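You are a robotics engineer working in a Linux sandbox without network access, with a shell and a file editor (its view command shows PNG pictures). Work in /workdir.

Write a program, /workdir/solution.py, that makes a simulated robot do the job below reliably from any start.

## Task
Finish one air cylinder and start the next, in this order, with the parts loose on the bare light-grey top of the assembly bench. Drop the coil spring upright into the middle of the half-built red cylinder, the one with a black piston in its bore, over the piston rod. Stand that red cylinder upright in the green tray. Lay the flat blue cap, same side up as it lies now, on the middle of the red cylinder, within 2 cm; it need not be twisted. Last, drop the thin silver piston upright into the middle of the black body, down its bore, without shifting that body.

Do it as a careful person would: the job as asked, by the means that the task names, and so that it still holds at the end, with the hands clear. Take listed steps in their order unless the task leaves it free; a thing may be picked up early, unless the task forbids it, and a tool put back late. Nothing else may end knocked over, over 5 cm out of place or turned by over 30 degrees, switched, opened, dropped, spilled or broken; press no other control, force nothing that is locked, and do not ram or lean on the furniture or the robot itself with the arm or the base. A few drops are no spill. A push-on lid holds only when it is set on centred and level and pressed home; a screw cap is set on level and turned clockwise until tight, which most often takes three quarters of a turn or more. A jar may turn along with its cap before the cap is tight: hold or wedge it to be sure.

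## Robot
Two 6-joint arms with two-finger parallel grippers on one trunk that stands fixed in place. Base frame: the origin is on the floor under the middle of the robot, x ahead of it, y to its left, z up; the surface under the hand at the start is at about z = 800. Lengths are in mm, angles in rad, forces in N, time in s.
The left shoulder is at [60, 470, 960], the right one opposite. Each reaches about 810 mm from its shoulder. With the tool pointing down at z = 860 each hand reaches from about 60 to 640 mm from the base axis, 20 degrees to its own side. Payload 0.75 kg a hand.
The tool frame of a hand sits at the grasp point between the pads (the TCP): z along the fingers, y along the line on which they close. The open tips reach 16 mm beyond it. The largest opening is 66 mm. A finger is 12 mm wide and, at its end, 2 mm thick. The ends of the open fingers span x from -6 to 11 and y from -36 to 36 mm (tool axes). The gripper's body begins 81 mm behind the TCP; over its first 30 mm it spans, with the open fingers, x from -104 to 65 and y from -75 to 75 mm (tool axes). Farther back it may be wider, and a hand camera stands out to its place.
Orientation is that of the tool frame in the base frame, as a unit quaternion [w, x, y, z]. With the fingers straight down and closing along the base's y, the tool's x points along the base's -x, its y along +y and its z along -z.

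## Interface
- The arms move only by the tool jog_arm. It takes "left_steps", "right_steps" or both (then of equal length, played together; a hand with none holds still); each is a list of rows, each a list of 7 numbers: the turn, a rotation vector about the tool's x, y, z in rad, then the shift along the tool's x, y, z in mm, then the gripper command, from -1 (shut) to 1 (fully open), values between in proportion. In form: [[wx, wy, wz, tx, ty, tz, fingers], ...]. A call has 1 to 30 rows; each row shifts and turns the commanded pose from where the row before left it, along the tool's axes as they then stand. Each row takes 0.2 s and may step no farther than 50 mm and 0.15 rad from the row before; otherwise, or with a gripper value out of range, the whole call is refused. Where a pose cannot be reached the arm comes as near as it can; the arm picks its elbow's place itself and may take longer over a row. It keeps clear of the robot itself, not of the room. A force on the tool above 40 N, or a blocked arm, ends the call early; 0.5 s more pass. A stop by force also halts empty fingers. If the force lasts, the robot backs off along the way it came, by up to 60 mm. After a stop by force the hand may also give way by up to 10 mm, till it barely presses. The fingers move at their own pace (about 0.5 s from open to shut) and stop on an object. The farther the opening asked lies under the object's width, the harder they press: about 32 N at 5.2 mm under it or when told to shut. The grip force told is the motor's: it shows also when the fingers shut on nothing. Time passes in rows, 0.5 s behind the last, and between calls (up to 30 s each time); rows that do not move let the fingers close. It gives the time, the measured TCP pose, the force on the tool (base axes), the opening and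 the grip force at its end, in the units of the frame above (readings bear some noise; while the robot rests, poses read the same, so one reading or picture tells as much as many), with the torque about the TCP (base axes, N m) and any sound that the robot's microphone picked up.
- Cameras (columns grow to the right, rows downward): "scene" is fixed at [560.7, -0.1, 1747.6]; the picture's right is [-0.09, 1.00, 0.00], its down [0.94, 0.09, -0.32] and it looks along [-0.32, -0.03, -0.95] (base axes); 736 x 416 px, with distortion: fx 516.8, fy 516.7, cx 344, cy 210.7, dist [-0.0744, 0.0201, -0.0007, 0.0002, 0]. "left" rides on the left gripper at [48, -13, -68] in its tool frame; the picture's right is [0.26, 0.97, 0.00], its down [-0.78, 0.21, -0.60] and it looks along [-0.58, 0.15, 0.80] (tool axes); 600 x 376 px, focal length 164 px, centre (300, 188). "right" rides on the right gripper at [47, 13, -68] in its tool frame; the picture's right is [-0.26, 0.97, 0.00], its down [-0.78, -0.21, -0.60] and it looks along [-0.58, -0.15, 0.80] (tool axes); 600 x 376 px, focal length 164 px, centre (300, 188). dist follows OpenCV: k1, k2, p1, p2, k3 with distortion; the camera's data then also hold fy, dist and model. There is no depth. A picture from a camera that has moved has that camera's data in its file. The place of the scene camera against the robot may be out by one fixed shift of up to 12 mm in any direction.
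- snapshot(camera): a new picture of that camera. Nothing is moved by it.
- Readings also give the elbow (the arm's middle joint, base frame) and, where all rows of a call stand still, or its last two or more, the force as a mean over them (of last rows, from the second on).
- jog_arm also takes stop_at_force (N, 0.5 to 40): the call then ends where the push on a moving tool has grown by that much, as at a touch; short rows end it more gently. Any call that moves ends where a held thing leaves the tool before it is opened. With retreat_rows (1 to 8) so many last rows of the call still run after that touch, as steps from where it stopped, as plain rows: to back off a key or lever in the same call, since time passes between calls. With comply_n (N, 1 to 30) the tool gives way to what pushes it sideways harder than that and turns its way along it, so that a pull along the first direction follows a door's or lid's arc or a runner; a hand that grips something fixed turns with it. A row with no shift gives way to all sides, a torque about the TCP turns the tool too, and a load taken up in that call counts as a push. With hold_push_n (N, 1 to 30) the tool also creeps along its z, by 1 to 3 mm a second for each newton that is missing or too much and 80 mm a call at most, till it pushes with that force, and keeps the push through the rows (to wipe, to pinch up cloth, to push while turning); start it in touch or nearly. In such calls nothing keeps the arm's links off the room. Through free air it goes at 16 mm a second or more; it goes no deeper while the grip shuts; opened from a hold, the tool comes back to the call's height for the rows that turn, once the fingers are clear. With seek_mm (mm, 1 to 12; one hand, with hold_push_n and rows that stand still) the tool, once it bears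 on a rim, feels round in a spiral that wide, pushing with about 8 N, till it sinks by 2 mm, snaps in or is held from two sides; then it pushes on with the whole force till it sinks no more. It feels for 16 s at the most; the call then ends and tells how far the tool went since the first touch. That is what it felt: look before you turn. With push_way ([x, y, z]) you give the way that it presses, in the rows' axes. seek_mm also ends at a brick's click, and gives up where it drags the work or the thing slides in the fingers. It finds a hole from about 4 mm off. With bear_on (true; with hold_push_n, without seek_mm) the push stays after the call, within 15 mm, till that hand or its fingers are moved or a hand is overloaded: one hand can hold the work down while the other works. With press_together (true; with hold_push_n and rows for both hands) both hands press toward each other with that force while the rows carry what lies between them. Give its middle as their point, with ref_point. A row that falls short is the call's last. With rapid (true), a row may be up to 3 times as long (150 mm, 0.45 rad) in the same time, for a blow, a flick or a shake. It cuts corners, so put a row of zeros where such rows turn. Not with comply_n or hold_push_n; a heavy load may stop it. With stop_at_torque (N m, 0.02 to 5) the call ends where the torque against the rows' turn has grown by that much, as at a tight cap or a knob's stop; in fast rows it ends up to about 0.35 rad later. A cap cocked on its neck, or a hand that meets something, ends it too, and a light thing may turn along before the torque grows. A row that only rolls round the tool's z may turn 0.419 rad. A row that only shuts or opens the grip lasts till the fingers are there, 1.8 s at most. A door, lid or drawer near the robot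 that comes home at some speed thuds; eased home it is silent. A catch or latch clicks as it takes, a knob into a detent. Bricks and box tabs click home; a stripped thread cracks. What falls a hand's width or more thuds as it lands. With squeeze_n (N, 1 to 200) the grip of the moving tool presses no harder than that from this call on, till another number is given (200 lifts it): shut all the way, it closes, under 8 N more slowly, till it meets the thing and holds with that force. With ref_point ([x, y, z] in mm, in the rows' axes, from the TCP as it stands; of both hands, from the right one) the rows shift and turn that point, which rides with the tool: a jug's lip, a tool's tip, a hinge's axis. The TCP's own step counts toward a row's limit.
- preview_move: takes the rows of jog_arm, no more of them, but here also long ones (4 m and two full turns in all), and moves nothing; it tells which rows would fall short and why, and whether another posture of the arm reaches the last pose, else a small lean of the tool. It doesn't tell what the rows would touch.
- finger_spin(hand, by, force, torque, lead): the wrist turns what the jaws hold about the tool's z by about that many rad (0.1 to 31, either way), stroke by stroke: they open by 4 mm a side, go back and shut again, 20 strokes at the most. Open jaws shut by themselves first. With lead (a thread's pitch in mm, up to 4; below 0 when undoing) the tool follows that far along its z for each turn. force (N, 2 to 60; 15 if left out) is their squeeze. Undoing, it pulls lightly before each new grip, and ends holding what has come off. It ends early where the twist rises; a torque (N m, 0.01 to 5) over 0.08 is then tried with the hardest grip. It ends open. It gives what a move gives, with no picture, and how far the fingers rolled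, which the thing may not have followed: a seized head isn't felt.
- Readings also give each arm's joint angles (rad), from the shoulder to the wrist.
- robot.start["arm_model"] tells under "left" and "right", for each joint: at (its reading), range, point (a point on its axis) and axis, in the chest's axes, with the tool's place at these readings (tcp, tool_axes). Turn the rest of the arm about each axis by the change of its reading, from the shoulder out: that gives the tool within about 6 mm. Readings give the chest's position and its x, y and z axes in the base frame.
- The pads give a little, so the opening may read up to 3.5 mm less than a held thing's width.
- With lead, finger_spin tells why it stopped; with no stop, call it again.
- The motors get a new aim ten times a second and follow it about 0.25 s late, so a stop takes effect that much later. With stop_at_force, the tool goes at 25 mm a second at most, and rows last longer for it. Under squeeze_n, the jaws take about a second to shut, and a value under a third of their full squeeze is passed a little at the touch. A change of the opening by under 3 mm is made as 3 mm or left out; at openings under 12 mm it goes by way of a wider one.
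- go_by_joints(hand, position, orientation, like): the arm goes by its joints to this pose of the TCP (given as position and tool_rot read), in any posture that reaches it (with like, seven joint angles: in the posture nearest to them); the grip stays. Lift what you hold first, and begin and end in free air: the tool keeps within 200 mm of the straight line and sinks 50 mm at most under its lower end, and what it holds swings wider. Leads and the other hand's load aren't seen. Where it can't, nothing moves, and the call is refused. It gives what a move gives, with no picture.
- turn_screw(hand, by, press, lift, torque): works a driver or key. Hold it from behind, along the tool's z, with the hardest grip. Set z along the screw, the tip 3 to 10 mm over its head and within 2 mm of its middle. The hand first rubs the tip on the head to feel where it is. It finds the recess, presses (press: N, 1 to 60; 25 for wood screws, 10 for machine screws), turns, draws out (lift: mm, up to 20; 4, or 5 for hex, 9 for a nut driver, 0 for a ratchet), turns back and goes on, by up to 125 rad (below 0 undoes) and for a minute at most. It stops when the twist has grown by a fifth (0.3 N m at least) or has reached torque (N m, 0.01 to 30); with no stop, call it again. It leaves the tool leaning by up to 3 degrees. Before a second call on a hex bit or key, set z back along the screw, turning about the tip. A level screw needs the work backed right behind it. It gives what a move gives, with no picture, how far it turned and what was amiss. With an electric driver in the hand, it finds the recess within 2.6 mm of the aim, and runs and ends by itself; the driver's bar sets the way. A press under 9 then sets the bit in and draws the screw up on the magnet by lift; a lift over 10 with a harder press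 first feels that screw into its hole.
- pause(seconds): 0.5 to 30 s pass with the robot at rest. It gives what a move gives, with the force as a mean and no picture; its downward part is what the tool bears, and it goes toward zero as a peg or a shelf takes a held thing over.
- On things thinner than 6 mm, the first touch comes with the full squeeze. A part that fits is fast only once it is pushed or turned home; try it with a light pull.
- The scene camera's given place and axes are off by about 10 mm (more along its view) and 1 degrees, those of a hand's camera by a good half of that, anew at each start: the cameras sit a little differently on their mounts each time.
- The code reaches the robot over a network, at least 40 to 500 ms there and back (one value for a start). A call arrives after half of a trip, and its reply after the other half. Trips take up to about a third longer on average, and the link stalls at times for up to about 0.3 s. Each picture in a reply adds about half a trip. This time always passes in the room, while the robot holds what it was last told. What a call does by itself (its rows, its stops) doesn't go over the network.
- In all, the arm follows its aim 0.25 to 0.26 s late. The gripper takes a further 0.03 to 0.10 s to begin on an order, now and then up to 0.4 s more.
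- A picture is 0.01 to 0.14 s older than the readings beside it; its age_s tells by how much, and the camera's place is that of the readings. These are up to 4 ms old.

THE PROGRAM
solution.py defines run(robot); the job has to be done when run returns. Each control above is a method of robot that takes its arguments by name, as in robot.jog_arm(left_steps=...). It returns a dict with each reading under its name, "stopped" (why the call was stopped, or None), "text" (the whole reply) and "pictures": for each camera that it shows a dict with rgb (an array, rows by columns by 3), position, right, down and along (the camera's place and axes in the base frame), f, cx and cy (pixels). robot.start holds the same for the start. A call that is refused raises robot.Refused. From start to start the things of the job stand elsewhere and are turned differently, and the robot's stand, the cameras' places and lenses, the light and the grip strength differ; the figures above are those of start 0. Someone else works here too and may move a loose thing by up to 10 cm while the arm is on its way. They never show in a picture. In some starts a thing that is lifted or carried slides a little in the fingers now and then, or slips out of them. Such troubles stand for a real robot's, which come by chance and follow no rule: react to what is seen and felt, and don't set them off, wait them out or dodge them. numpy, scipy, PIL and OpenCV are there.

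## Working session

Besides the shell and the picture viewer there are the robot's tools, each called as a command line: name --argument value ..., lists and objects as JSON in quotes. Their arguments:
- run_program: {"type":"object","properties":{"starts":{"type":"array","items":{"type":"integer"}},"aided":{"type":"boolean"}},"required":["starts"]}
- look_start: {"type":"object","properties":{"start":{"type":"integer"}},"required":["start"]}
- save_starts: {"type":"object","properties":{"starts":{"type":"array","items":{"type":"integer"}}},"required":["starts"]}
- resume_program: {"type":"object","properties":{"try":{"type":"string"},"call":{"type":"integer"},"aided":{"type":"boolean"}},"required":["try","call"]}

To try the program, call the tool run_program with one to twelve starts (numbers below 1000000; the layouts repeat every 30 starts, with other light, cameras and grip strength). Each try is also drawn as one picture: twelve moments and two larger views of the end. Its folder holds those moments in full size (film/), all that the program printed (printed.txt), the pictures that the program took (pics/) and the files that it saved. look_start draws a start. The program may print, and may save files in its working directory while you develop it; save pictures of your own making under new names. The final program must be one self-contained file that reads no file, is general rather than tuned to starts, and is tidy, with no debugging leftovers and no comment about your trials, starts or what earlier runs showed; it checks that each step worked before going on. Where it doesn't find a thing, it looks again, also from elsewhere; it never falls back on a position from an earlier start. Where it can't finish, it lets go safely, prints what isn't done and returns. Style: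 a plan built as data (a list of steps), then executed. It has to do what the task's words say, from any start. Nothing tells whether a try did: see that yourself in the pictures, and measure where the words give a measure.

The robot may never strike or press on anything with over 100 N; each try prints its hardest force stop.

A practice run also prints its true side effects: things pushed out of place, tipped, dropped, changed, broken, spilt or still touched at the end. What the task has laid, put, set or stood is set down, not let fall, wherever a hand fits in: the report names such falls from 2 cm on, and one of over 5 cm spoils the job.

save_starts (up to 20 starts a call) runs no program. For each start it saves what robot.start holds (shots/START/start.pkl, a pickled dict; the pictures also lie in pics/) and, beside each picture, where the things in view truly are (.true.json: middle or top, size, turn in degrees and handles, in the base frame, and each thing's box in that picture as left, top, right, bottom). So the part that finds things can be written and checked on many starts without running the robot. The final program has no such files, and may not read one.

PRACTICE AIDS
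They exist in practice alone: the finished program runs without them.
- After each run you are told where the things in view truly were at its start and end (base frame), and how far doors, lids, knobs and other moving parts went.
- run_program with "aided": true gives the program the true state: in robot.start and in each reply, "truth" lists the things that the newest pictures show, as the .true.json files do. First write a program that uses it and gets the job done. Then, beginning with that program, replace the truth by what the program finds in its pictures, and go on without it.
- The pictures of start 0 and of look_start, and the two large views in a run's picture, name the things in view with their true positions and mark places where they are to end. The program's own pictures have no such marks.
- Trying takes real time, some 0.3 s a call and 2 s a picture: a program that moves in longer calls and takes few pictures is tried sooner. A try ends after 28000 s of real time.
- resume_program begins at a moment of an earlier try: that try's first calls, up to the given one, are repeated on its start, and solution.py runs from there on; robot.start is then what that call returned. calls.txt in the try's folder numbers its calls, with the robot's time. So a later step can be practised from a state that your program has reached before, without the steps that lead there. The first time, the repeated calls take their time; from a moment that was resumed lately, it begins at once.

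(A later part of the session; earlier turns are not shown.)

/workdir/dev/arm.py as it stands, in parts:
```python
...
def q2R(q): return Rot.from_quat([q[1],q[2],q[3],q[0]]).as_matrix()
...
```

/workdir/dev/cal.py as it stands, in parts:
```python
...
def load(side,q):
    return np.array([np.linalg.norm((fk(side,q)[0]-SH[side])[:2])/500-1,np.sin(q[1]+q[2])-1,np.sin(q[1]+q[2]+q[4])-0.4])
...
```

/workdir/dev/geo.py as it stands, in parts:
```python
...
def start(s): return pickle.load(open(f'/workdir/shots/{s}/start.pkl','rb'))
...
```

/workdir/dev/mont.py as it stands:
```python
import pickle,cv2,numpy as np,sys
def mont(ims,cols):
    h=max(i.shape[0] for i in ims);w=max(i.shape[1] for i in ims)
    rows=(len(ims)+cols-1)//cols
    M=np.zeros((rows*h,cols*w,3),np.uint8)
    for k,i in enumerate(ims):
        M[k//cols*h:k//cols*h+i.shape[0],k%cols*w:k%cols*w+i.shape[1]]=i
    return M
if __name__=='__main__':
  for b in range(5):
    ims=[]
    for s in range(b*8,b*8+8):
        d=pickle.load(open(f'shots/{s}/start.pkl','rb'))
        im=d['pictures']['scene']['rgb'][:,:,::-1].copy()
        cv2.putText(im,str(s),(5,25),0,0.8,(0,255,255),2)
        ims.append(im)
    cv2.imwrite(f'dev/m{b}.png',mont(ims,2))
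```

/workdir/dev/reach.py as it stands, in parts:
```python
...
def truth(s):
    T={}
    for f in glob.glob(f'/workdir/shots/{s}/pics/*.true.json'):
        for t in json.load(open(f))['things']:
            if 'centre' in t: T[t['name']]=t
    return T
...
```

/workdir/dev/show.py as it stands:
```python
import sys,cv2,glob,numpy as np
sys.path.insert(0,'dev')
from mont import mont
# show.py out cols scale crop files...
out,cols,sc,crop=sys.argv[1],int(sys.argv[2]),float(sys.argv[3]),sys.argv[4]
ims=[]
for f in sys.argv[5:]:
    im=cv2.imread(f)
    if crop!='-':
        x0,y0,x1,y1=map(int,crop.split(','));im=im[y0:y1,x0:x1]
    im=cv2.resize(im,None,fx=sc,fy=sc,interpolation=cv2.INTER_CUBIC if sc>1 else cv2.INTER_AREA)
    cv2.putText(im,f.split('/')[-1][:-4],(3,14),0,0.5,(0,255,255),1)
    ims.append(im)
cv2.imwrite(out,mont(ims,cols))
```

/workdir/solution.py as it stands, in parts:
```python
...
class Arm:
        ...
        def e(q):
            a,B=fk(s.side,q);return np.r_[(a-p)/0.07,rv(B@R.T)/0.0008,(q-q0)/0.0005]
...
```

View /workdir/dev/a.png

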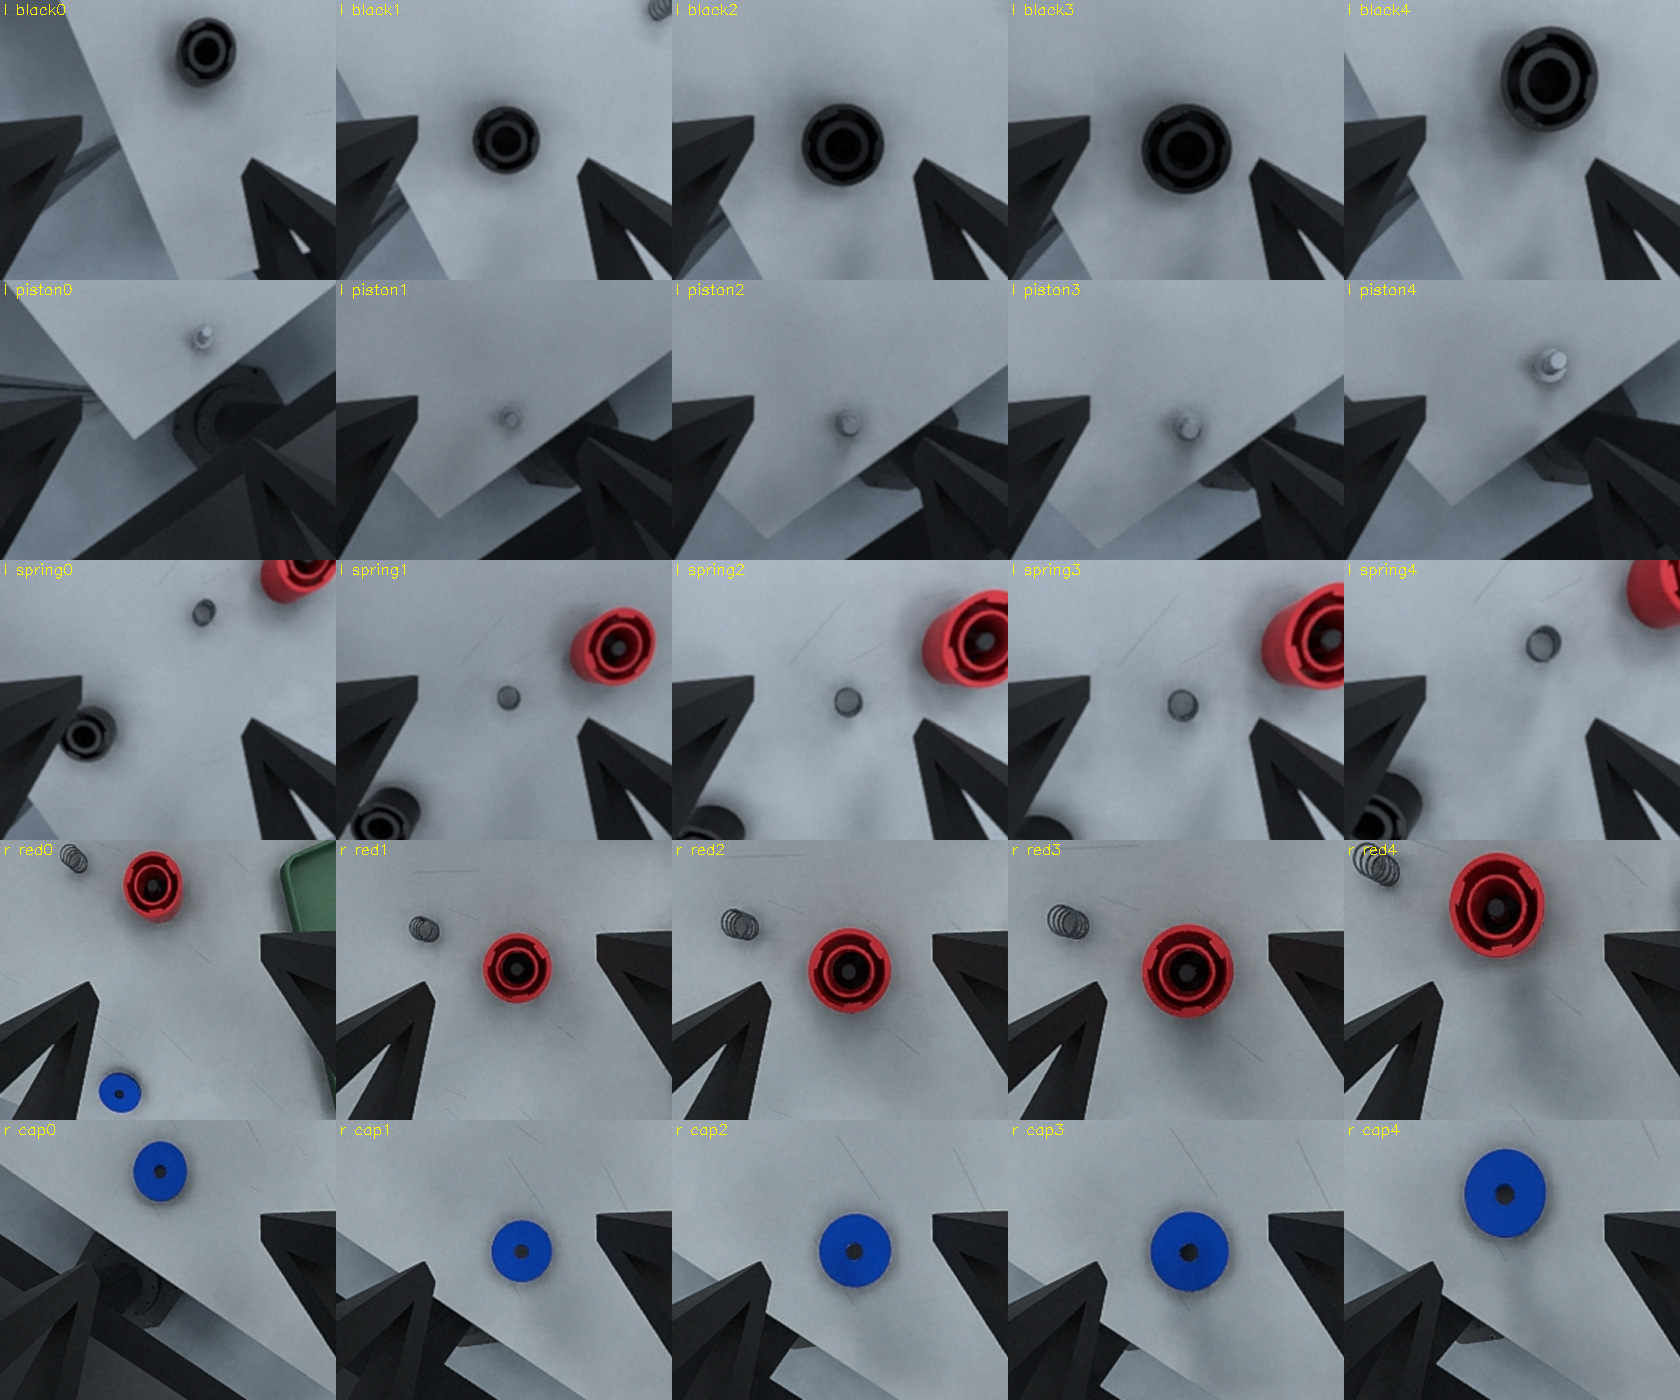

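```bash
cd /workdir/dev; sed -n '/^def run/,$p' ../runs/005_start8/solution.py; python - <<'E'
import pickle,numpy as np
from arm import *
np.set_printoptions(precision=5)
for s in [0,1,7,15]:
    o=pickle.load(open(f'../shots/{s}/start.pkl','rb'))
    for side in ['left','right']:
        p=o['pictures'][side];R=q2R(o[side+'_tool_rot'])
        print(s,side,R.T@(p['position']-o[side+'_position']),R.T@p['right'],R.T@p['along'])
print({k:v for k,v in p.items() if k!='rgb'})
print({k:v for k,v in o['pictures']['scene'].items() if k!='rgb'})
print(o['arm_model']['left'])
for s in range(30):
    o=pickle.load(open(f'../shots/{s}/start.pkl','rb'));print(s,o['left_position'],o['right_position'],o['left_tool_rot'],o['pictures']['left']['f'],o['pictures']['right']['f'])
E
```

```text
def run(robot):
    T={}
    def upd(o): T.update({t['name']:np.array(t['centre']) for t in o['truth'] if 'centre' in t})
    upd(robot.start)
    A={s:Arm(robot,s) for s in SH}
    OFF={'left':0.2,'right':-0.2}
    def park(a):
        y=330 if a.side=='left' else -380
        a.tag='park';a.go(*pose(a.side,[330,y,1020],0.35,OFF[a.side]),n=1)
    for a in A.values():
        a.go(np.array([*a.p[:2],1080]),a.R,n=1)
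        park(a);upd(a.snap())
    upd(a.snap('scene'))
    cur=None
    for n in ['black','piston','spring','red','cap']:
        c=T[N[n]];side=min(SH,key=lambda s:np.linalg.norm(c[:2]-SH[s][:2]));a=A[side]
        if cur and cur is not a: park(cur)
        cur=a
        r=np.linalg.norm(c[:2]-SH[side][:2]);u=(c[:2]-SH[side][:2])/r
        lean=max(0.4,np.arcsin(np.clip((r-570)/216,0,1)))
        for k,(back,z) in enumerate([(60,900),(0,870),(0,845),(0,835),(30,835),(60,900)]):
            c=T[N[n]];a.tag=f'{n}{k}'
            a.go(*pose(side,[*(c[:2]-back*u),z],lean,OFF[side]),tol=0.3 if 0<k<5 else 50)
            if k<5: upd(a.snap())
    pickle.dump(LOG,open('log.pkl','wb'))
0 left [ 48.01271 -12.05825 -67.01618] [ 0.25707  0.96633 -0.00012] [-0.57612  0.15341  0.80276]
0 right [ 48.53698  12.05373 -68.6091 ] [-0.25441  0.96706  0.00193] [-0.57674 -0.15332  0.80241]
1 left [ 47.93687 -13.3     -66.91865] [ 0.25592  0.9667  -0.00085] [-0.57634  0.1533   0.80272]
1 right [ 46.33028  11.62193 -69.20033] [-0.25658  0.96648 -0.00138] [-0.57721 -0.1521   0.80241]
7 left [ 48.0991  -12.1565  -67.05025] [0.25677 0.96647 0.00227] [-0.57733  0.15153  0.80228]
7 right [ 48.26239  11.88197 -68.28346] [-0.25739  0.9663   0.00027] [-0.5777  -0.15409  0.80158]
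15 left [ 48.17435 -13.25865 -66.90359] [0.25767 0.96618 0.00087] [-0.5765   0.153    0.80257]
15 right [ 43.01881  11.24059 -64.70341] [-0.25304  0.96742  0.00151] [-0.57584 -0.15198  0.80333]
{'position': array([ 313.3, -369.6, 1081.1]), 'right': array([ 0.253 ,  0.9674, -0.0074]), 'down': array([ 0.7822, -0.2   ,  0.5901]), 'along': array([ 0.5694, -0.1552, -0.8073]), 'f': 163.7, 'cx': 300.0, 'cy': 188.0, 'age_s': 0.044}
{'position': array([ 281. , -324.3, 1866. ]), 'right': array([ 0.6143, -0.7891,  0.    ]), 'down': array([-0.7715, -0.6006, -0.2099]), 'along': array([ 0.1656,  0.1289, -0.9777]), 'f': 517.5, 'cx': 344.0, 'cy': 210.7, 'fy': 517.4, 'dist': array([-0.0744,  0.0201, -0.0007,  0.0002,  0.    ]), 'model': 'radial', 'age_s': 0.121}
{'at': [1.14284, 0.79727, 0.0, 0.6175, 0.0, 1.74201, 1.1397], 'range': [[-3.05433, 3.05433], [-1.81514, 1.22173], [0.0, 0.0], [0.03491, 3.10669], [-3.05433, 3.05433], [-1.8326, 2.19911], [-3.05433, 3.05433]], 'point': [[60.0, 470.0, -48.1], [60.0, 470.0, 0.0], [60.0, 470.0, 0.0], [166.3, 236.9, 167.0], [248.3, 57.1, 198.1], [289.3, -32.8, 213.6], [288.7, -31.3, 108.9]], 'axis': [[0.0, 0.0, -1.0], [0.9098, 0.415, 0.0], [0.0, 0.0, 0.0], [0.9098, 0.415, 0.0], [-0.4099, 0.8988, -0.1555], [0.9098, 0.415, 0.0], [0.0062, -0.0137, 0.9999]], 'slides': [False, False, False, False, False, False, False], 'tcp': [288.1, -30.0, 13.9], 'tool_axes': [[-1.0, 0.0023, 0.0055], [0.0024, 0.9999, 0.0137], [-0.0055, 0.0137, -0.9999]]}
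0 [311.6, 168.6, 1051.0] [339.1, -100.7, 1023.6] [-0.004, 0.001, 1.0, 0.004] 163.7 163.7
1 [380.0, 446.5, 1005.9] [353.8, 1.3, 973.1] [-0.004, 0.0, 1.0, 0.0] 163.7 163.7
2 [353.9, 2.4, 973.5] [414.0, -361.3, 1060.3] [-0.004, 0.001, 1.0, 0.006] 163.7 163.7
3 [304.1, 403.8, 1101.3] [285.2, 46.8, 972.8] [-0.003, 0.0, 1.0, 0.002] 163.7 163.7
4 [354.6, 443.9, 1097.4] [288.8, 22.4, 998.1] [-0.004, 0.001, 1.0, 0.0] 163.7 163.7
5 [286.3, 47.6, 1054.8] [355.4, -220.8, 1022.7] [-0.004, 0.001, 1.0, 0.006] 163.7 163.7
6 [347.7, 69.9, 1029.7] [314.0, -277.3, 1083.4] [-0.004, 0.0, 1.0, 0.006] 163.7 163.7
7 [348.0, 688.2, 961.6] [323.3, -144.5, 1021.9] [-0.014, 0.0, 1.0, -0.01] 163.7 163.7
8 [326.8, 136.9, 997.4] [267.0, -113.4, 1081.0] [-0.004, 0.001, 1.0, 0.004] 163.7 163.7
9 [333.7, 709.3, 1029.2] [320.3, -150.9, 1030.2] [-0.013, 0.0, 1.0, -0.011] 163.7 163.7
10 [328.9, 132.3, 1013.8] [263.9, -120.6, 1070.1] [-0.004, 0.001, 1.0, 0.004] 163.7 163.7
11 [348.5, 231.8, 1068.0] [341.4, -94.1, 1021.5] [-0.004, 0.001, 1.0, 0.003] 163.7 163.7
12 [341.4, 94.4, 1034.2] [307.2, -175.4, 1087.6] [-0.004, 0.001, 1.0, 0.005] 163.7 163.7
13 [363.9, 206.7, 1054.3] [334.5, -114.7, 1006.8] [-0.003, 0.002, 1.0, 0.004] 163.7 163.7
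14 [458.7, 312.3, 1003.7] [349.8, -53.9, 997.3] [-0.005, 0.001, 1.0, 0.002] 163.7 163.7
15 [288.2, -30.2, 973.8] [355.8, -381.1, 1016.1] [-0.003, 0.001, 1.0, 0.007] 163.7 163.7
16 [314.2, 164.4, 1095.4] [323.8, -143.8, 1034.4] [-0.004, 0.001, 1.0, 0.005] 163.7 163.7
17 [304.7, 181.2, 1084.3] [264.1, -119.6, 1086.5] [-0.003, 0.001, 1.0, 0.004] 163.7 163.7
18 [364.9, 204.0, 1039.4] [337.9, -105.0, 975.1] [-0.004, 0.0, 1.0, 0.004] 163.7 163.7
19 [349.3, 55.2, 973.9] [385.3, -341.7, 1058.3] [-0.004, 0.001, 1.0, 0.006] 163.7 163.7
20 [394.5, 251.9, 1014.5] [279.8, -77.3, 1061.6] [-0.005, 0.0, 1.0, 0.003] 163.7 163.7
21 [366.9, 661.0, 961.8] [461.5, -371.8, 1006.4] [-0.016, 0.0, 1.0, -0.009] 163.7 163.7
22 [336.7, 110.3, 975.3] [335.2, -114.1, 1000.6] [-0.004, 0.0, 1.0, 0.005] 163.7 163.7
23 [352.5, 29.4, 973.7] [349.2, -230.6, 1025.7] [-0.003, 0.001, 1.0, 0.007] 163.7 163.7
24 [357.4, 675.3, 962.4] [295.1, -195.7, 1103.0] [-0.015, -0.001, 1.0, -0.01] 163.7 163.7
25 [354.1, -7.5, 975.7] [315.1, -415.3, 1022.2] [-0.003, 0.001, 1.0, 0.005] 163.7 163.7
26 [351.2, 43.5, 974.0] [378.8, -370.0, 1075.4] [-0.004, 0.001, 1.0, 0.007] 163.7 163.7
27 [324.6, 140.4, 1001.8] [326.0, -137.1, 1011.8] [-0.005, 0.001, 1.0, 0.004] 163.7 163.7
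28 [352.1, 312.3, 1006.7] [350.5, -46.5, 974.4] [-0.004, 0.0, 1.0, 0.002] 163.7 163.7
29 [288.2, 31.6, 1060.9] [397.0, -365.8, 1053.3] [-0.003, 0.0, 1.0, 0.006] 163.7 163.7
```

```bash
cd /workdir; python dev/show.py dev/a.png 3 2.2 180,110,440,250 shots/{0,1,2,3,15,16}/pics/000_left.png shots/{0,1,2,3,15,16}/pics/000_right.png
```

```text
(no output)
```

View /workdir/dev/a.png

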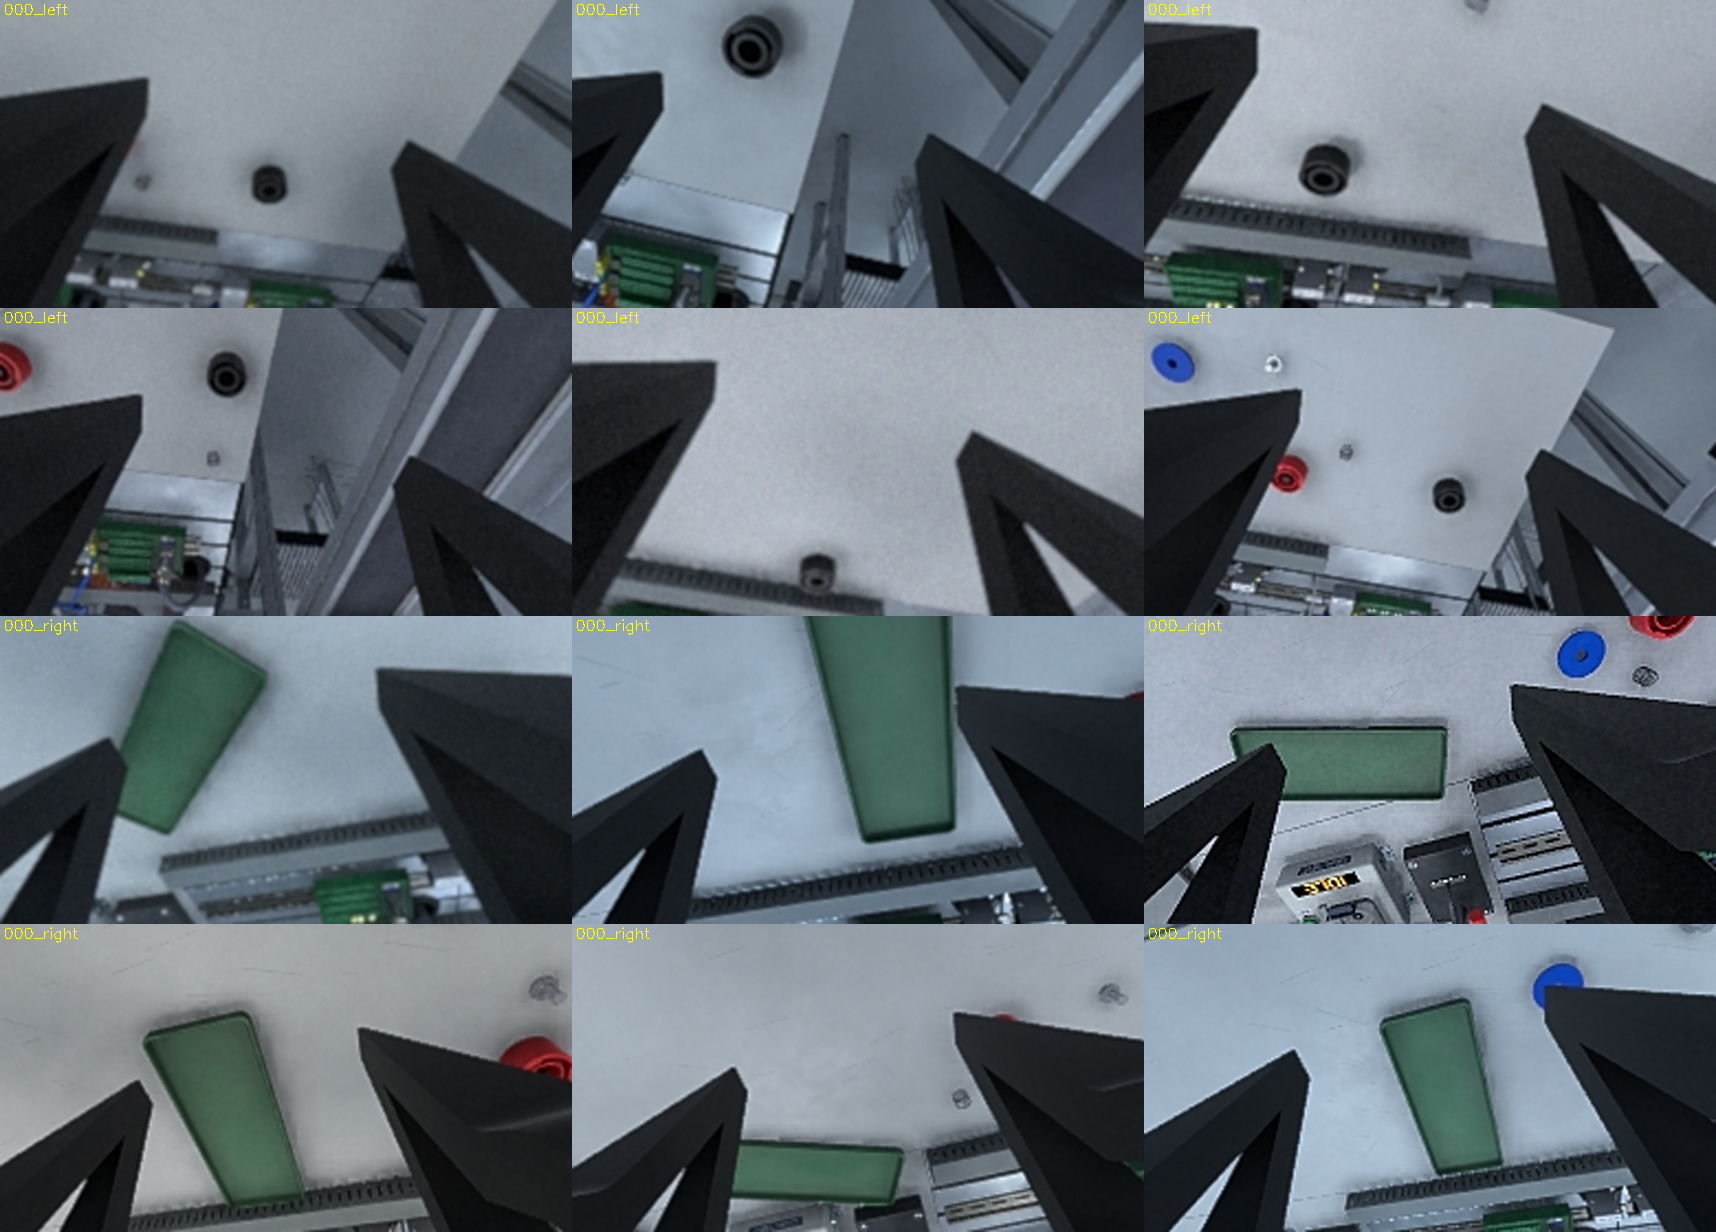

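```bash
mkdir -p /workdir/dev/src; cd /workdir/dev; cat > src/a_head.py <<'E'
"""Finish one air cylinder and start the next."""
from collections import namedtuple

import cv2
import numpy as np
from scipy import ndimage
from scipy.optimize import least_squares
from scipy.spatial.transform import Rotation

BENCH = 800.0
UP = np.array([0.0, 0.0, 1.0])


class Trouble(Exception):
    """An attempt went wrong; the step may be tried again."""


def turn_z(angle):
    c, s, zero = np.cos(angle), np.sin(angle), np.zeros_like(angle)
    return np.stack([c, -s, zero, s, c, zero, zero, zero, zero + 1], -1).reshape(np.shape(angle) + (3, 3))


def turn_y(angle):
    c, s, zero = np.cos(angle), np.sin(angle), np.zeros_like(angle)
    return np.stack([c, zero, s, zero, zero + 1, zero, -s, zero, c], -1).reshape(np.shape(angle) + (3, 3))


def length(v):
    return np.linalg.norm(v, axis=-1)


def unit(v):
    return v / np.maximum(length(v), 1e-9)[..., None]


E
cat > src/b_arm.py <<'E'
# ---------------------------------------------------------------- the arms

UPPER_ARM = np.array([59.55, 0.0, 300.0])
FOREARM = 300.0
HAND = 199.8                              # wrist to TCP
TIP = np.array([0.0, 0.0, 16.0])          # middle between the finger ends, tool frame
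REACH = 590.0                             # shoulder to wrist, short of a straight elbow
FULL_OPENING = 66.0

# What is calibrated for each arm: joint zeros, camera shift, camera turn, sag of the pitch joints.
ZEROS, SHIFT, TWIST, SAG = slice(0, 6), slice(6, 9), slice(9, 12), slice(12, 15)
ERROR_SPREAD = np.array([0.012] * 3 + [0.04] * 3 + [6.0] * 3 + [0.008] * 3 + [0.015] * 3)


class Arm:
    """One arm. A pose is (x, y, z, turn, lean): the place of the fingertips, the heading of the
    camera's side of the hand against the line from the shoulder, and the fingers' lean that way."""

    def __init__(self, robot, side):
        self.robot, self.side = robot, side
        self.sign = s = -1.0 if side == "left" else 1.0
        self.shoulder = np.array([60.0, -470.0 * s, 960.0])
        self.errors = np.zeros(len(ERROR_SPREAD))
        self.opening = FULL_OPENING
        self.read(robot.start)
        picture = robot.start["pictures"][side]
        tcp, axes = self.forward(self.joints)
        self.mount = axes.T @ (picture["position"] - tcp)
        self.mount_axes = np.array([[-0.2563 * s, 0.9666, 0.0], [-0.7758, -0.2057 * s, -0.5966],
                                    [-0.5767, -0.1529 * s, 0.8026]]).T
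        self.aim = None

    def forward(self, q):
        """TCP and tool axes at the joint angles q (one set or many)."""
        q = np.moveaxis(q, -1, 0)
        upper = turn_z(self.sign * q[0]) @ turn_y(q[1])
        fore = upper @ turn_y(q[2])
        axes = fore @ turn_z(self.sign * q[3]) @ turn_y(q[4]) @ turn_z(self.sign * q[5])
        return self.shoulder + upper @ UPPER_ARM + FOREARM * fore[..., 2] + HAND * axes[..., 2], axes

    def inverse(self, tcp, axes):
        """Joint angles for a TCP pose, elbow up."""
        wrist = tcp - HAND * axes[:, 2] - self.shoulder
        a, b, c = length(UPPER_ARM), FOREARM, min(length(wrist), 603.0)
        bend = np.arctan2(UPPER_ARM[0], UPPER_ARM[2])
        waist = np.arctan2(wrist[1], wrist[0])
        shoulder = np.arctan2(length(wrist[:2]), wrist[2]) - np.arccos((a * a + c * c - b * b) / (2 * a * c)) - bend
        elbow = np.pi - np.arccos((a * a + b * b - c * c) / (2 * a * b)) + bend
        m = (turn_z(waist) @ turn_y(shoulder + elbow)).T @ axes
        return np.array([self.sign * waist, shoulder, elbow, self.sign * np.arctan2(m[1, 2], m[0, 2]),
                         np.arccos(np.clip(m[2, 2], -1, 1)), self.sign * np.arctan2(m[2, 1], -m[2, 0])])

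    def misreading(self, q, errors):
        """True joint angles minus the read ones."""
        out = length((self.forward(q)[0] - self.shoulder)[..., :2])
        pitch = q[..., 1] + q[..., 2]
        load = np.stack([out / 500 - 1, np.sin(pitch) - 1, np.sin(pitch + q[..., 4]) - 0.4], -1)
        offset = np.zeros_like(q) + errors[ZEROS]
        offset[..., [1, 2, 4]] += errors[SAG] * load
        return offset

    def tool(self, q=None, errors=None):
        """True place of the fingertips and true tool axes at the read joint angles."""
        q = self.joints if q is None else q
        tcp, axes = self.forward(q + self.misreading(q, self.errors if errors is None else errors))
        return tcp + axes @ TIP, axes

    def lens(self, errors):
        """Place and axes of the hand's camera, seen from the fingertips in tool axes."""
        return self.mount + errors[SHIFT] - TIP, self.mount_axes @ Rotation.from_rotvec(errors[TWIST]).as_matrix()

    def camera(self, q, errors=None):
        errors = self.errors if errors is None else errors
        tip, axes = self.tool(q, errors)
        place, turn = self.lens(errors)
        return tip + axes @ place, axes @ turn

    def bearing(self, point):
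        return np.arctan2(point[1] - self.shoulder[1], point[0] - self.shoulder[0])

    def axes_at(self, pose):
        return turn_z(self.bearing(pose) - self.sign * pose[3]) @ turn_y(-pose[4]) @ np.diag([1.0, -1.0, -1.0])

    def wrist_at(self, pose):
        """The wrist's place, seen from the shoulder."""
        return pose[:3] - self.axes_at(pose) @ (TIP + [0, 0, HAND]) - self.shoulder

    def within_reach(self, pose):
        """The pose, drawn in level toward the shoulder where it lies too far out."""
        wrist = self.wrist_at(pose)
        excess = length(wrist[:2]) - np.sqrt(max(REACH ** 2 - wrist[2] ** 2, 0.0))
        return np.r_[pose[:2] - max(excess, 0.0) * unit(wrist[:2]), pose[2:]]

    def joints_for(self, pose):
        """What the joints read when the hand truly has this pose."""
        axes = self.axes_at(pose)
        true = self.inverse(pose[:3] - axes @ TIP, axes)
        return true - self.misreading(true - self.errors[ZEROS], self.errors)

    @property
    def pose(self):
        tip, axes = self.tool()
        heading = np.arctan2(axes[0, 1], -axes[1, 1])
        turn = self.sign * (self.bearing(tip) - heading) % (2 * np.pi)
        return np.r_[tip, turn, np.arcsin(axes[2, 0])]

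    def read(self, reply):
        w, x, y, z = reply[self.side + "_tool_rot"]
        self.joints = self.inverse(np.array(reply[self.side + "_position"]), Rotation.from_quat([x, y, z, w]).as_matrix())
        self.width = reply[self.side + "_gripper_width"]

    def lag(self, q, motion):
        """How far weight and friction keep the joints from their aim while they move like that."""
        out = length((self.forward(q)[0] - self.shoulder)[:2]) / 485
        weight = np.array([0, 22 * out, 8, 0, -2, 0])
        friction = np.array([2.5, 17 * out, 7.5, 3, 4, 3.5])
        return (weight - friction * np.tanh(motion / 0.001)) / 1000

    def take_aim(self):
        """Make the commanded pose, which rows count from, a known one."""
        self.aim = tcp, axes = self.forward(self.joints - self.lag(self.joints, 0.0))
        x, y, z, w = Rotation.from_matrix(axes).as_quat().tolist()
        self.read(self.robot.go_by_joints(hand=self.side, position=tcp.tolist(), orientation=[w, x, y, z]))

    def send(self, aims, **options):
        """Play a list of commanded TCP poses."""
        rows = []
        tcp, axes = self.aim
        for goal, goal_axes in aims:
            turn = Rotation.from_matrix(axes.T @ goal_axes).as_rotvec()
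            count = int(max(length(goal - tcp) / 49, length(turn) / 0.148)) + 1
            shift = (goal - tcp) / count
            for _ in range(count):
                rows.append(np.r_[turn / count, axes.T @ shift, 2 * self.opening / FULL_OPENING - 1].tolist())
                tcp, axes = tcp + shift, axes @ Rotation.from_rotvec(turn / count).as_matrix()
        self.aim = None
        for first in range(0, len(rows), 30):
            reply = self.robot.jog_arm(**{self.side + "_steps": rows[first:first + 30]}, **options)
            self.read(reply)
            if reply["stopped"] or "out of reach" in reply["text"]:
                raise Trouble(f"the {self.side} arm stopped: {reply['stopped'] or 'out of reach'}")
        self.aim = tcp, axes

    def travel(self, *poses, step=35.0, rest=True):
        """Go through the poses along straight lines, leading the joints by their lag."""
        if self.aim is None:
            self.take_aim()
        path = [self.pose]
        for pose in poses:
            start, change = path[-1], np.asarray(pose, float) - path[-1]
            count = int(max(length(change[:3]) / step, length(change[3:]) / 0.12)) + 1
            path += [start + change * k / count for k in range(1, count + 1)]
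        joints = np.array([self.joints] + [self.joints_for(self.within_reach(pose)) for pose in path[1:]])
        motion = np.diff(joints, axis=0)
        aims = [q - self.lag(q, m) for q, m in zip(joints, [motion[0], *motion])]
        if rest:
            aims += [aims[-1], joints[-1] - self.lag(joints[-1], 0.0)]
        self.send([self.forward(q) for q in aims])

    def nudge(self, shift):
        """Shift the commanded pose without turning it."""
        self.send([(self.aim[0] + shift, self.aim[1])])

    def set_opening(self, opening, **options):
        if self.aim is None:
            self.take_aim()
        self.opening = float(np.clip(opening, 0.0, FULL_OPENING))
        self.send([self.aim], **options)

    def rise(self, height):
        pose = self.pose
        if pose[2] < height - 5:
            self.travel(np.r_[pose[:2], height, pose[3:]], step=20.0)


E
cat > hook.py <<'E'


import pickle as _pickle, traceback as _tb, time as _time
_LOG = []
def note(*a):
    _LOG.append(('note',) + a)
class _Rec:
    def __init__(s, r):
        s._r = r; s.start = r.start; s.Refused = r.Refused; s.truth = {}; s._t(r.start)
        _LOG.append(('start', {}, r.start))
    def _t(s, o):
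        s.truth.update({t['name']: t for t in o.get('truth', []) if 'centre' in t})
    def __getattr__(s, n):
        def f(**k):
            o = getattr(s._r, n)(**k); s._t(o)
            _LOG.append((n, k, o if n == 'snapshot' else {a: b for a, b in o.items() if a != 'truth'}))
            return o
        return f
_run = run
def run(robot):
    np.set_printoptions(precision=2, suppress=True, linewidth=170)
    try:
        _run(_Rec(robot))
    except Exception:
        print(_tb.format_exc())
    print('calls', len([e for e in _LOG if e[0] != 'note']), 'pics', len([e for e in _LOG if e[0] == 'snapshot']), 'cpu %.0f' % _time.process_time())
    _pickle.dump(_LOG, open('log.pkl', 'wb'))
E
cat > p1.py <<'E'
SURVEY = {'left': [(290, 270, 950, 0.7, 0.15), (430, 260, 930, 0.5, 0.4), (360, 170, 900, 1.9, 0.2), (470, 90, 910, 0.4, 0.45), (310, 50, 910, 0.6, 0.2)],
          'right': [(290, -330, 950, 0.7, 0.15), (430, -330, 930, 0.5, 0.4), (360, -210, 900, 1.9, 0.2), (470, -120, 910, 0.4, 0.45), (310, -90, 910, 0.6, 0.2)]}
def run(robot):
    arms = [Arm(robot, s) for s in ('left', 'right')]
    def park(a): return (290, -380 * a.sign, 1040, 0.6, 0.2)
    for a in arms:
        a.rise(1060); p = a.pose
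        a.travel((290, -380 * a.sign, 1060, p[3], 0), park(a))
    note('scene'); robot.snapshot(camera='scene')
    for a in arms:
        for p in SURVEY[a.side]:
            a.travel(p); print(a.side, a.pose - p, a.joints)
            note('survey'); robot.snapshot(camera=a.side)
        for w in (30, 8):
            a.set_opening(w); note('fingers'); robot.snapshot(camera=a.side)
        a.opening = 66
        a.travel(park(a))
E
cat src/a_head.py src/b_arm.py p1.py hook.py > ../solution.py
```

```text
(no output)
```

run_program --starts '[0,15,21]' --aided true

```text
start 0: the program ran to its end; ended at 68 s after 39 calls; force stops 0; side effects: none; picture: runs/008_start0/film.png
truly, at the start (base frame, mm): coil spring middle [526.0, 78.0, 807.0], turned -141.0 degrees; half-built cylinder middle [475.0, 50.0, 812.0], turned -90.0 degrees; finished tray top [448.0, -218.0, 803.0], turned 133.0 degrees; dispensed cylinder cap middle [299.0, 30.0, 804.0], turned 59.0 degrees; thin piston middle [282.0, 207.0, 810.0], turned -44.0 degrees; narrow-bore cylinder body middle [501.0, 213.0, 811.0], turned 100.0 degrees; finished tray middle [448.0, -218.0, 807.0], turned 133.0 degrees; wide piston middle [475.0, 50.0, 813.0], turned -105.0 degrees; gauge lever middle [657.0, -323.0, 940.0], turned to -0.0 degrees (shut 0.0, open 55.0); right signal plug middle [707.0, -38.0, 851.0], turned -90.0 degrees; right signal cable middle [741.0, -11.0, 862.0]
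truly, at the end (base frame, mm): coil spring middle [526.0, 78.0, 807.0], turned -141.0 degrees; half-built cylinder middle [475.0, 50.0, 812.0], turned -90.0 degrees; finished tray top [448.0, -218.0, 803.0], turned 133.0 degrees; dispensed cylinder cap middle [299.0, 30.0, 804.0], turned 59.0 degrees; thin piston middle [282.0, 207.0, 810.0], turned -44.0 degrees; narrow-bore cylinder body middle [501.0, 213.0, 811.0], turned 100.0 degrees; finished tray middle [448.0, -218.0, 807.0], turned 133.0 degrees; gauge lever middle [657.0, -323.0, 940.0], turned to -0.0 degrees (shut 0.0, open 55.0)
truly, parts that move: gauge lever turns from 0 (shut) to 55 (open) degrees: -0 at the start, -0 to -0 on the way, -0 at the end; right plug front thumb screw turns from 0 (shut) to 270 (open) degrees: 0 at the start, 0 to 0 on the way, 0 at the end; gauge foot slides from 0 (shut) to 58 (open) mm: -0 at the start, -0 to -0 on the way, -0 at the end; leak tester guard turns from 0 (shut) to 100 (open) degrees: 0 at the start, 0 to 0 on the way, 0 at the end
left [0.59 0.39 2.69 0.   0.01] [ 0.79 -0.21  2.12 -0.12  1.12 -2.32]
left [-1.72  3.16  0.64 -0.   -0.  ] [ 0.63  0.07  1.94 -0.31  0.83 -2.36]
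left [-0.82  0.59  0.52  0.    0.  ] [ 0.88  0.35  1.59 -0.19  1.29 -1.09]
left [-1.21  0.72  0.87 -0.   -0.  ] [ 0.82  0.47  1.43 -0.26  0.86 -2.53]
left [-0.84 -0.95 -2.58  0.   -0.  ] [ 1.09  0.39  1.5  -0.14  1.09 -2.43]
right [-0.92  1.44  2.79  0.01  0.01] [ 0.64 -0.33  2.23 -0.12  1.13 -2.31]
right [-0.87  2.26  1.49  0.    0.  ] [ 0.49 -0.02  2.04 -0.32  0.81 -2.32]
right [ 0.42 -1.53  0.92 -0.01 -0.  ] [ 0.81  0.27  1.72 -0.19  1.24 -1.08]
right [-1.31 -0.84  0.57  0.   -0.  ] [ 0.79  0.41  1.53 -0.28  0.83 -2.51]
right [ 0.25  0.4  -2.38  0.    0.  ] [ 1.05  0.29  1.66 -0.14  1.04 -2.42]
calls 40 pics 15 cpu 1

start 15: the program ran to its end; ended at 64 s after 38 calls; force stops 0; side effects: none; picture: runs/008_start15/film.png
truly, at the start (base frame, mm): coil spring middle [530.0, -303.0, 807.0], turned -127.0 degrees; half-built cylinder middle [475.0, -262.0, 812.0], turned -90.0 degrees; finished tray top [578.0, -483.0, 803.0], turned 68.0 degrees; dispensed cylinder cap middle [305.0, -319.0, 804.0], turned -2.0 degrees; thin piston middle [463.0, -171.0, 810.0], turned -52.0 degrees; narrow-bore cylinder body middle [548.0, 27.0, 811.0], turned 157.0 degrees; wide piston middle [475.0, -262.0, 813.0], turned -105.0 degrees; gauge lever middle [657.0, -373.0, 940.0], turned to -0.0 degrees (shut 0.0, open 55.0); finished tray middle [578.0, -483.0, 807.0], turned 68.0 degrees; gauge foot middle [708.0, -407.0, 848.0], slid to -0.0 (shut 0.0, open 58.0); leak tester guard middle [716.0, -530.0, 867.0], turned to 0.0 degrees (shut 0.0, open 100.0); right signal plug middle [707.0, -88.0, 851.0], turned -90.0 degrees; test key middle [706.0, -590.0, 845.0], slid to -0.0 (shut 0.0, open 3.0)
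truly, at the end (base frame, mm): coil spring middle [530.0, -303.0, 807.0], turned -127.0 degrees; half-built cylinder middle [475.0, -262.0, 812.0], turned -90.0 degrees; finished tray top [578.0, -483.0, 803.0], turned 68.0 degrees; dispensed cylinder cap middle [305.0, -319.0, 804.0], turned -2.0 degrees; thin piston middle [463.0, -171.0, 810.0], turned -52.0 degrees; narrow-bore cylinder body middle [548.0, 27.0, 811.0], turned 157.0 degrees; wide piston middle [475.0, -262.0, 813.0], turned -105.0 degrees; gauge lever middle [657.0, -373.0, 940.0], turned to -0.0 degrees (shut 0.0, open 55.0); finished tray middle [578.0, -483.0, 807.0], turned 68.0 degrees
truly, parts that move: gauge lever turns from 0 (shut) to 55 (open) degrees: -0 at the start, -0 to -0 on the way, -0 at the end; gauge foot slides from 0 (shut) to 58 (open) mm: -0 at the start, -0 to -0 on the way, -0 at the end; leak tester guard turns from 0 (shut) to 100 (open) degrees: 0 at the start, 0 to 0 on the way, 0 at the end; test key slides from 0 (shut) to 3 (open) mm: -0 at the start, -0 to -0 on the way, -0 at the end; right plug front thumb screw turns from 0 (shut) to 270 (open) degrees: 0 at the start, 0 to 0 on the way, 0 at the end; spring shuttle slides from 0 (shut) to 76 (open) mm: 0 at the start, 0 to 0 on the way, 0 at the end
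left [ 0.32 -1.04  1.89  0.    0.  ] [ 0.79 -0.2   2.12 -0.11  1.12 -2.32]
left [-1.36 -1.36  2.87 -0.    0.  ] [ 0.63  0.07  1.93 -0.31  0.84 -2.36]
left [ 0.02  0.14  2.32 -0.   -0.  ] [ 0.88  0.35  1.58 -0.19  1.29 -1.09]
left [-0.02 -1.79  2.01  0.    0.  ] [ 0.83  0.47  1.42 -0.27  0.86 -2.53]
left [ 0.02 -2.56 -1.08  0.01 -0.  ] [ 1.09  0.4   1.48 -0.14  1.1  -2.43]
right [ 0.44 -0.55  4.49 -0.    0.  ] [ 0.63 -0.33  2.22 -0.11  1.13 -2.32]
right [-1.37 -0.9   2.95  0.   -0.  ] [ 0.49 -0.02  2.04 -0.32  0.82 -2.34]
right [-0.77  0.03  3.23 -0.    0.  ] [ 0.82  0.27  1.71 -0.19  1.25 -1.07]
right [-0.93 -0.35  0.86  0.   -0.01] [ 0.79  0.41  1.52 -0.28  0.83 -2.51]
right [ 2.18  1.87 -0.18  0.    0.  ] [ 1.05  0.29  1.65 -0.14  1.05 -2.42]
calls 39 pics 15 cpu 1

start 21: the program ran to its end; ended at 62 s after 38 calls; force stops 0; side effects: none; picture: runs/008_start21/film.png
truly, at the start (base frame, mm): coil spring middle [493.0, 41.0, 807.0], turned -81.0 degrees; half-built cylinder middle [525.0, -87.0, 812.0], turned -90.0 degrees; finished tray top [526.0, -356.0, 803.0], turned -158.0 degrees; dispensed cylinder cap middle [462.0, -194.0, 804.0], turned -67.0 degrees; thin piston middle [440.0, -17.0, 810.0], turned 139.0 degrees; narrow-bore cylinder body middle [576.0, 22.0, 811.0], turned -163.0 degrees; finished tray middle [526.0, -356.0, 807.0], turned -158.0 degrees; gauge lever middle [707.0, -272.0, 940.0], turned to -0.0 degrees (shut 0.0, open 55.0); leak tester guard middle [766.0, -430.0, 867.0], turned to 0.0 degrees (shut 0.0, open 100.0); gauge foot middle [758.0, -307.0, 848.0], slid to -0.0 (shut 0.0, open 58.0); wide piston middle [525.0, -87.0, 813.0], turned -105.0 degrees; test key middle [756.0, -490.0, 845.0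], slid to -0.0 (shut 0.0, open 3.0); wide-bore cylinder body middle [747.0, 565.0, 981.0], turned -78.0 degrees; parts scale middle [653.0, -710.0, 809.0], turned -90.0 degrees; workpiece pallet middle [805.0, 598.0, 954.0], turned -90.0 degrees; parts scale tare button middle [567.0, -765.0, 819.0], slid to -0.0 (shut 0.0, open 2.0)
truly, at the end (base frame, mm): coil spring middle [493.0, 41.0, 807.0], turned -81.0 degrees; half-built cylinder middle [525.0, -87.0, 812.0], turned -90.0 degrees; finished tray top [526.0, -356.0, 803.0], turned -158.0 degrees; dispensed cylinder cap middle [462.0, -194.0, 804.0], turned -67.0 degrees; thin piston middle [440.0, -17.0, 810.0], turned 139.0 degrees; narrow-bore cylinder body middle [576.0, 22.0, 811.0], turned -163.0 degrees; finished tray middle [526.0, -356.0, 807.0], turned -158.0 degrees
truly, parts that move: gauge lever turns from 0 (shut) to 55 (open) degrees: -0 at the start, -0 to -0 on the way, -0 at the end; leak tester guard turns from 0 (shut) to 100 (open) degrees: 0 at the start, 0 to 0 on the way, 0 at the end; gauge foot slides from 0 (shut) to 58 (open) mm: -0 at the start, -0 to -0 on the way, -0 at the end; test key slides from 0 (shut) to 3 (open) mm: -0 at the start, -0 to -0 on the way, -0 at the end; parts scale tare button slides from 0 (shut) to 2 (open) mm: -0 at the start, -0 to -0 on the way, -0 at the end; right plug front thumb screw turns from 0 (shut) to 270 (open) degrees: 0 at the start, 0 to 0 on the way, 0 at the end
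left [-0.04  0.19  2.49  0.    0.  ] [ 0.79 -0.21  2.12 -0.12  1.12 -2.32]
left [-0.86  0.49  2.97 -0.    0.  ] [ 0.63  0.07  1.93 -0.31  0.84 -2.36]
left [ 0.08  0.65  1.22 -0.   -0.  ] [ 0.88  0.35  1.59 -0.19  1.29 -1.09]
left [ 1.71 -0.58  1.93  0.    0.  ] [ 0.82  0.47  1.42 -0.27  0.86 -2.53]
left [-0.08  1.53 -0.7   0.   -0.01] [ 1.09  0.39  1.5  -0.13  1.1  -2.44]
right [ 0.14 -0.32  3.69 -0.    0.  ] [ 0.63 -0.33  2.22 -0.12  1.13 -2.31]
right [-0.27  0.13  2.69 -0.    0.  ] [ 0.49 -0.02  2.04 -0.32  0.82 -2.33]
right [ 0.81 -0.73  2.32 -0.   -0.  ] [ 0.81  0.27  1.71 -0.19  1.25 -1.08]
right [ 1.09 -0.75  2.41  0.    0.  ] [ 0.79  0.41  1.52 -0.28  0.83 -2.5 ]
right [ 0.22 -0.01 -1.29  0.   -0.  ] [ 1.05  0.29  1.66 -0.14  1.04 -2.42]
calls 39 pics 15 cpu 1
```

```bash
cd /workdir; ls runs/008_start15/pics | head -50 | tr '\n' ' '; python dev/show.py dev/a.png 3 1 - $(ls runs/008_start15/pics/*.png | grep -v 000_)
```

```text
000_left.json 000_left.png 000_right.json 000_right.png 000_scene.json 000_scene.png 011_scene.json 011_scene.png 013_left.json 013_left.png 015_left.json 015_left.png 018_left.json 018_left.png 020_left.json 020_left.png 023_left.json 023_left.png 025_left.json 025_left.png 027_left.json 027_left.png 031_right.json 031_right.png 033_right.json 033_right.png 036_right.json 036_right.png 038_right.json 038_right.png 041_right.json 041_right.png 043_right.json 043_right.png 045_right.json 045_right.png 
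```

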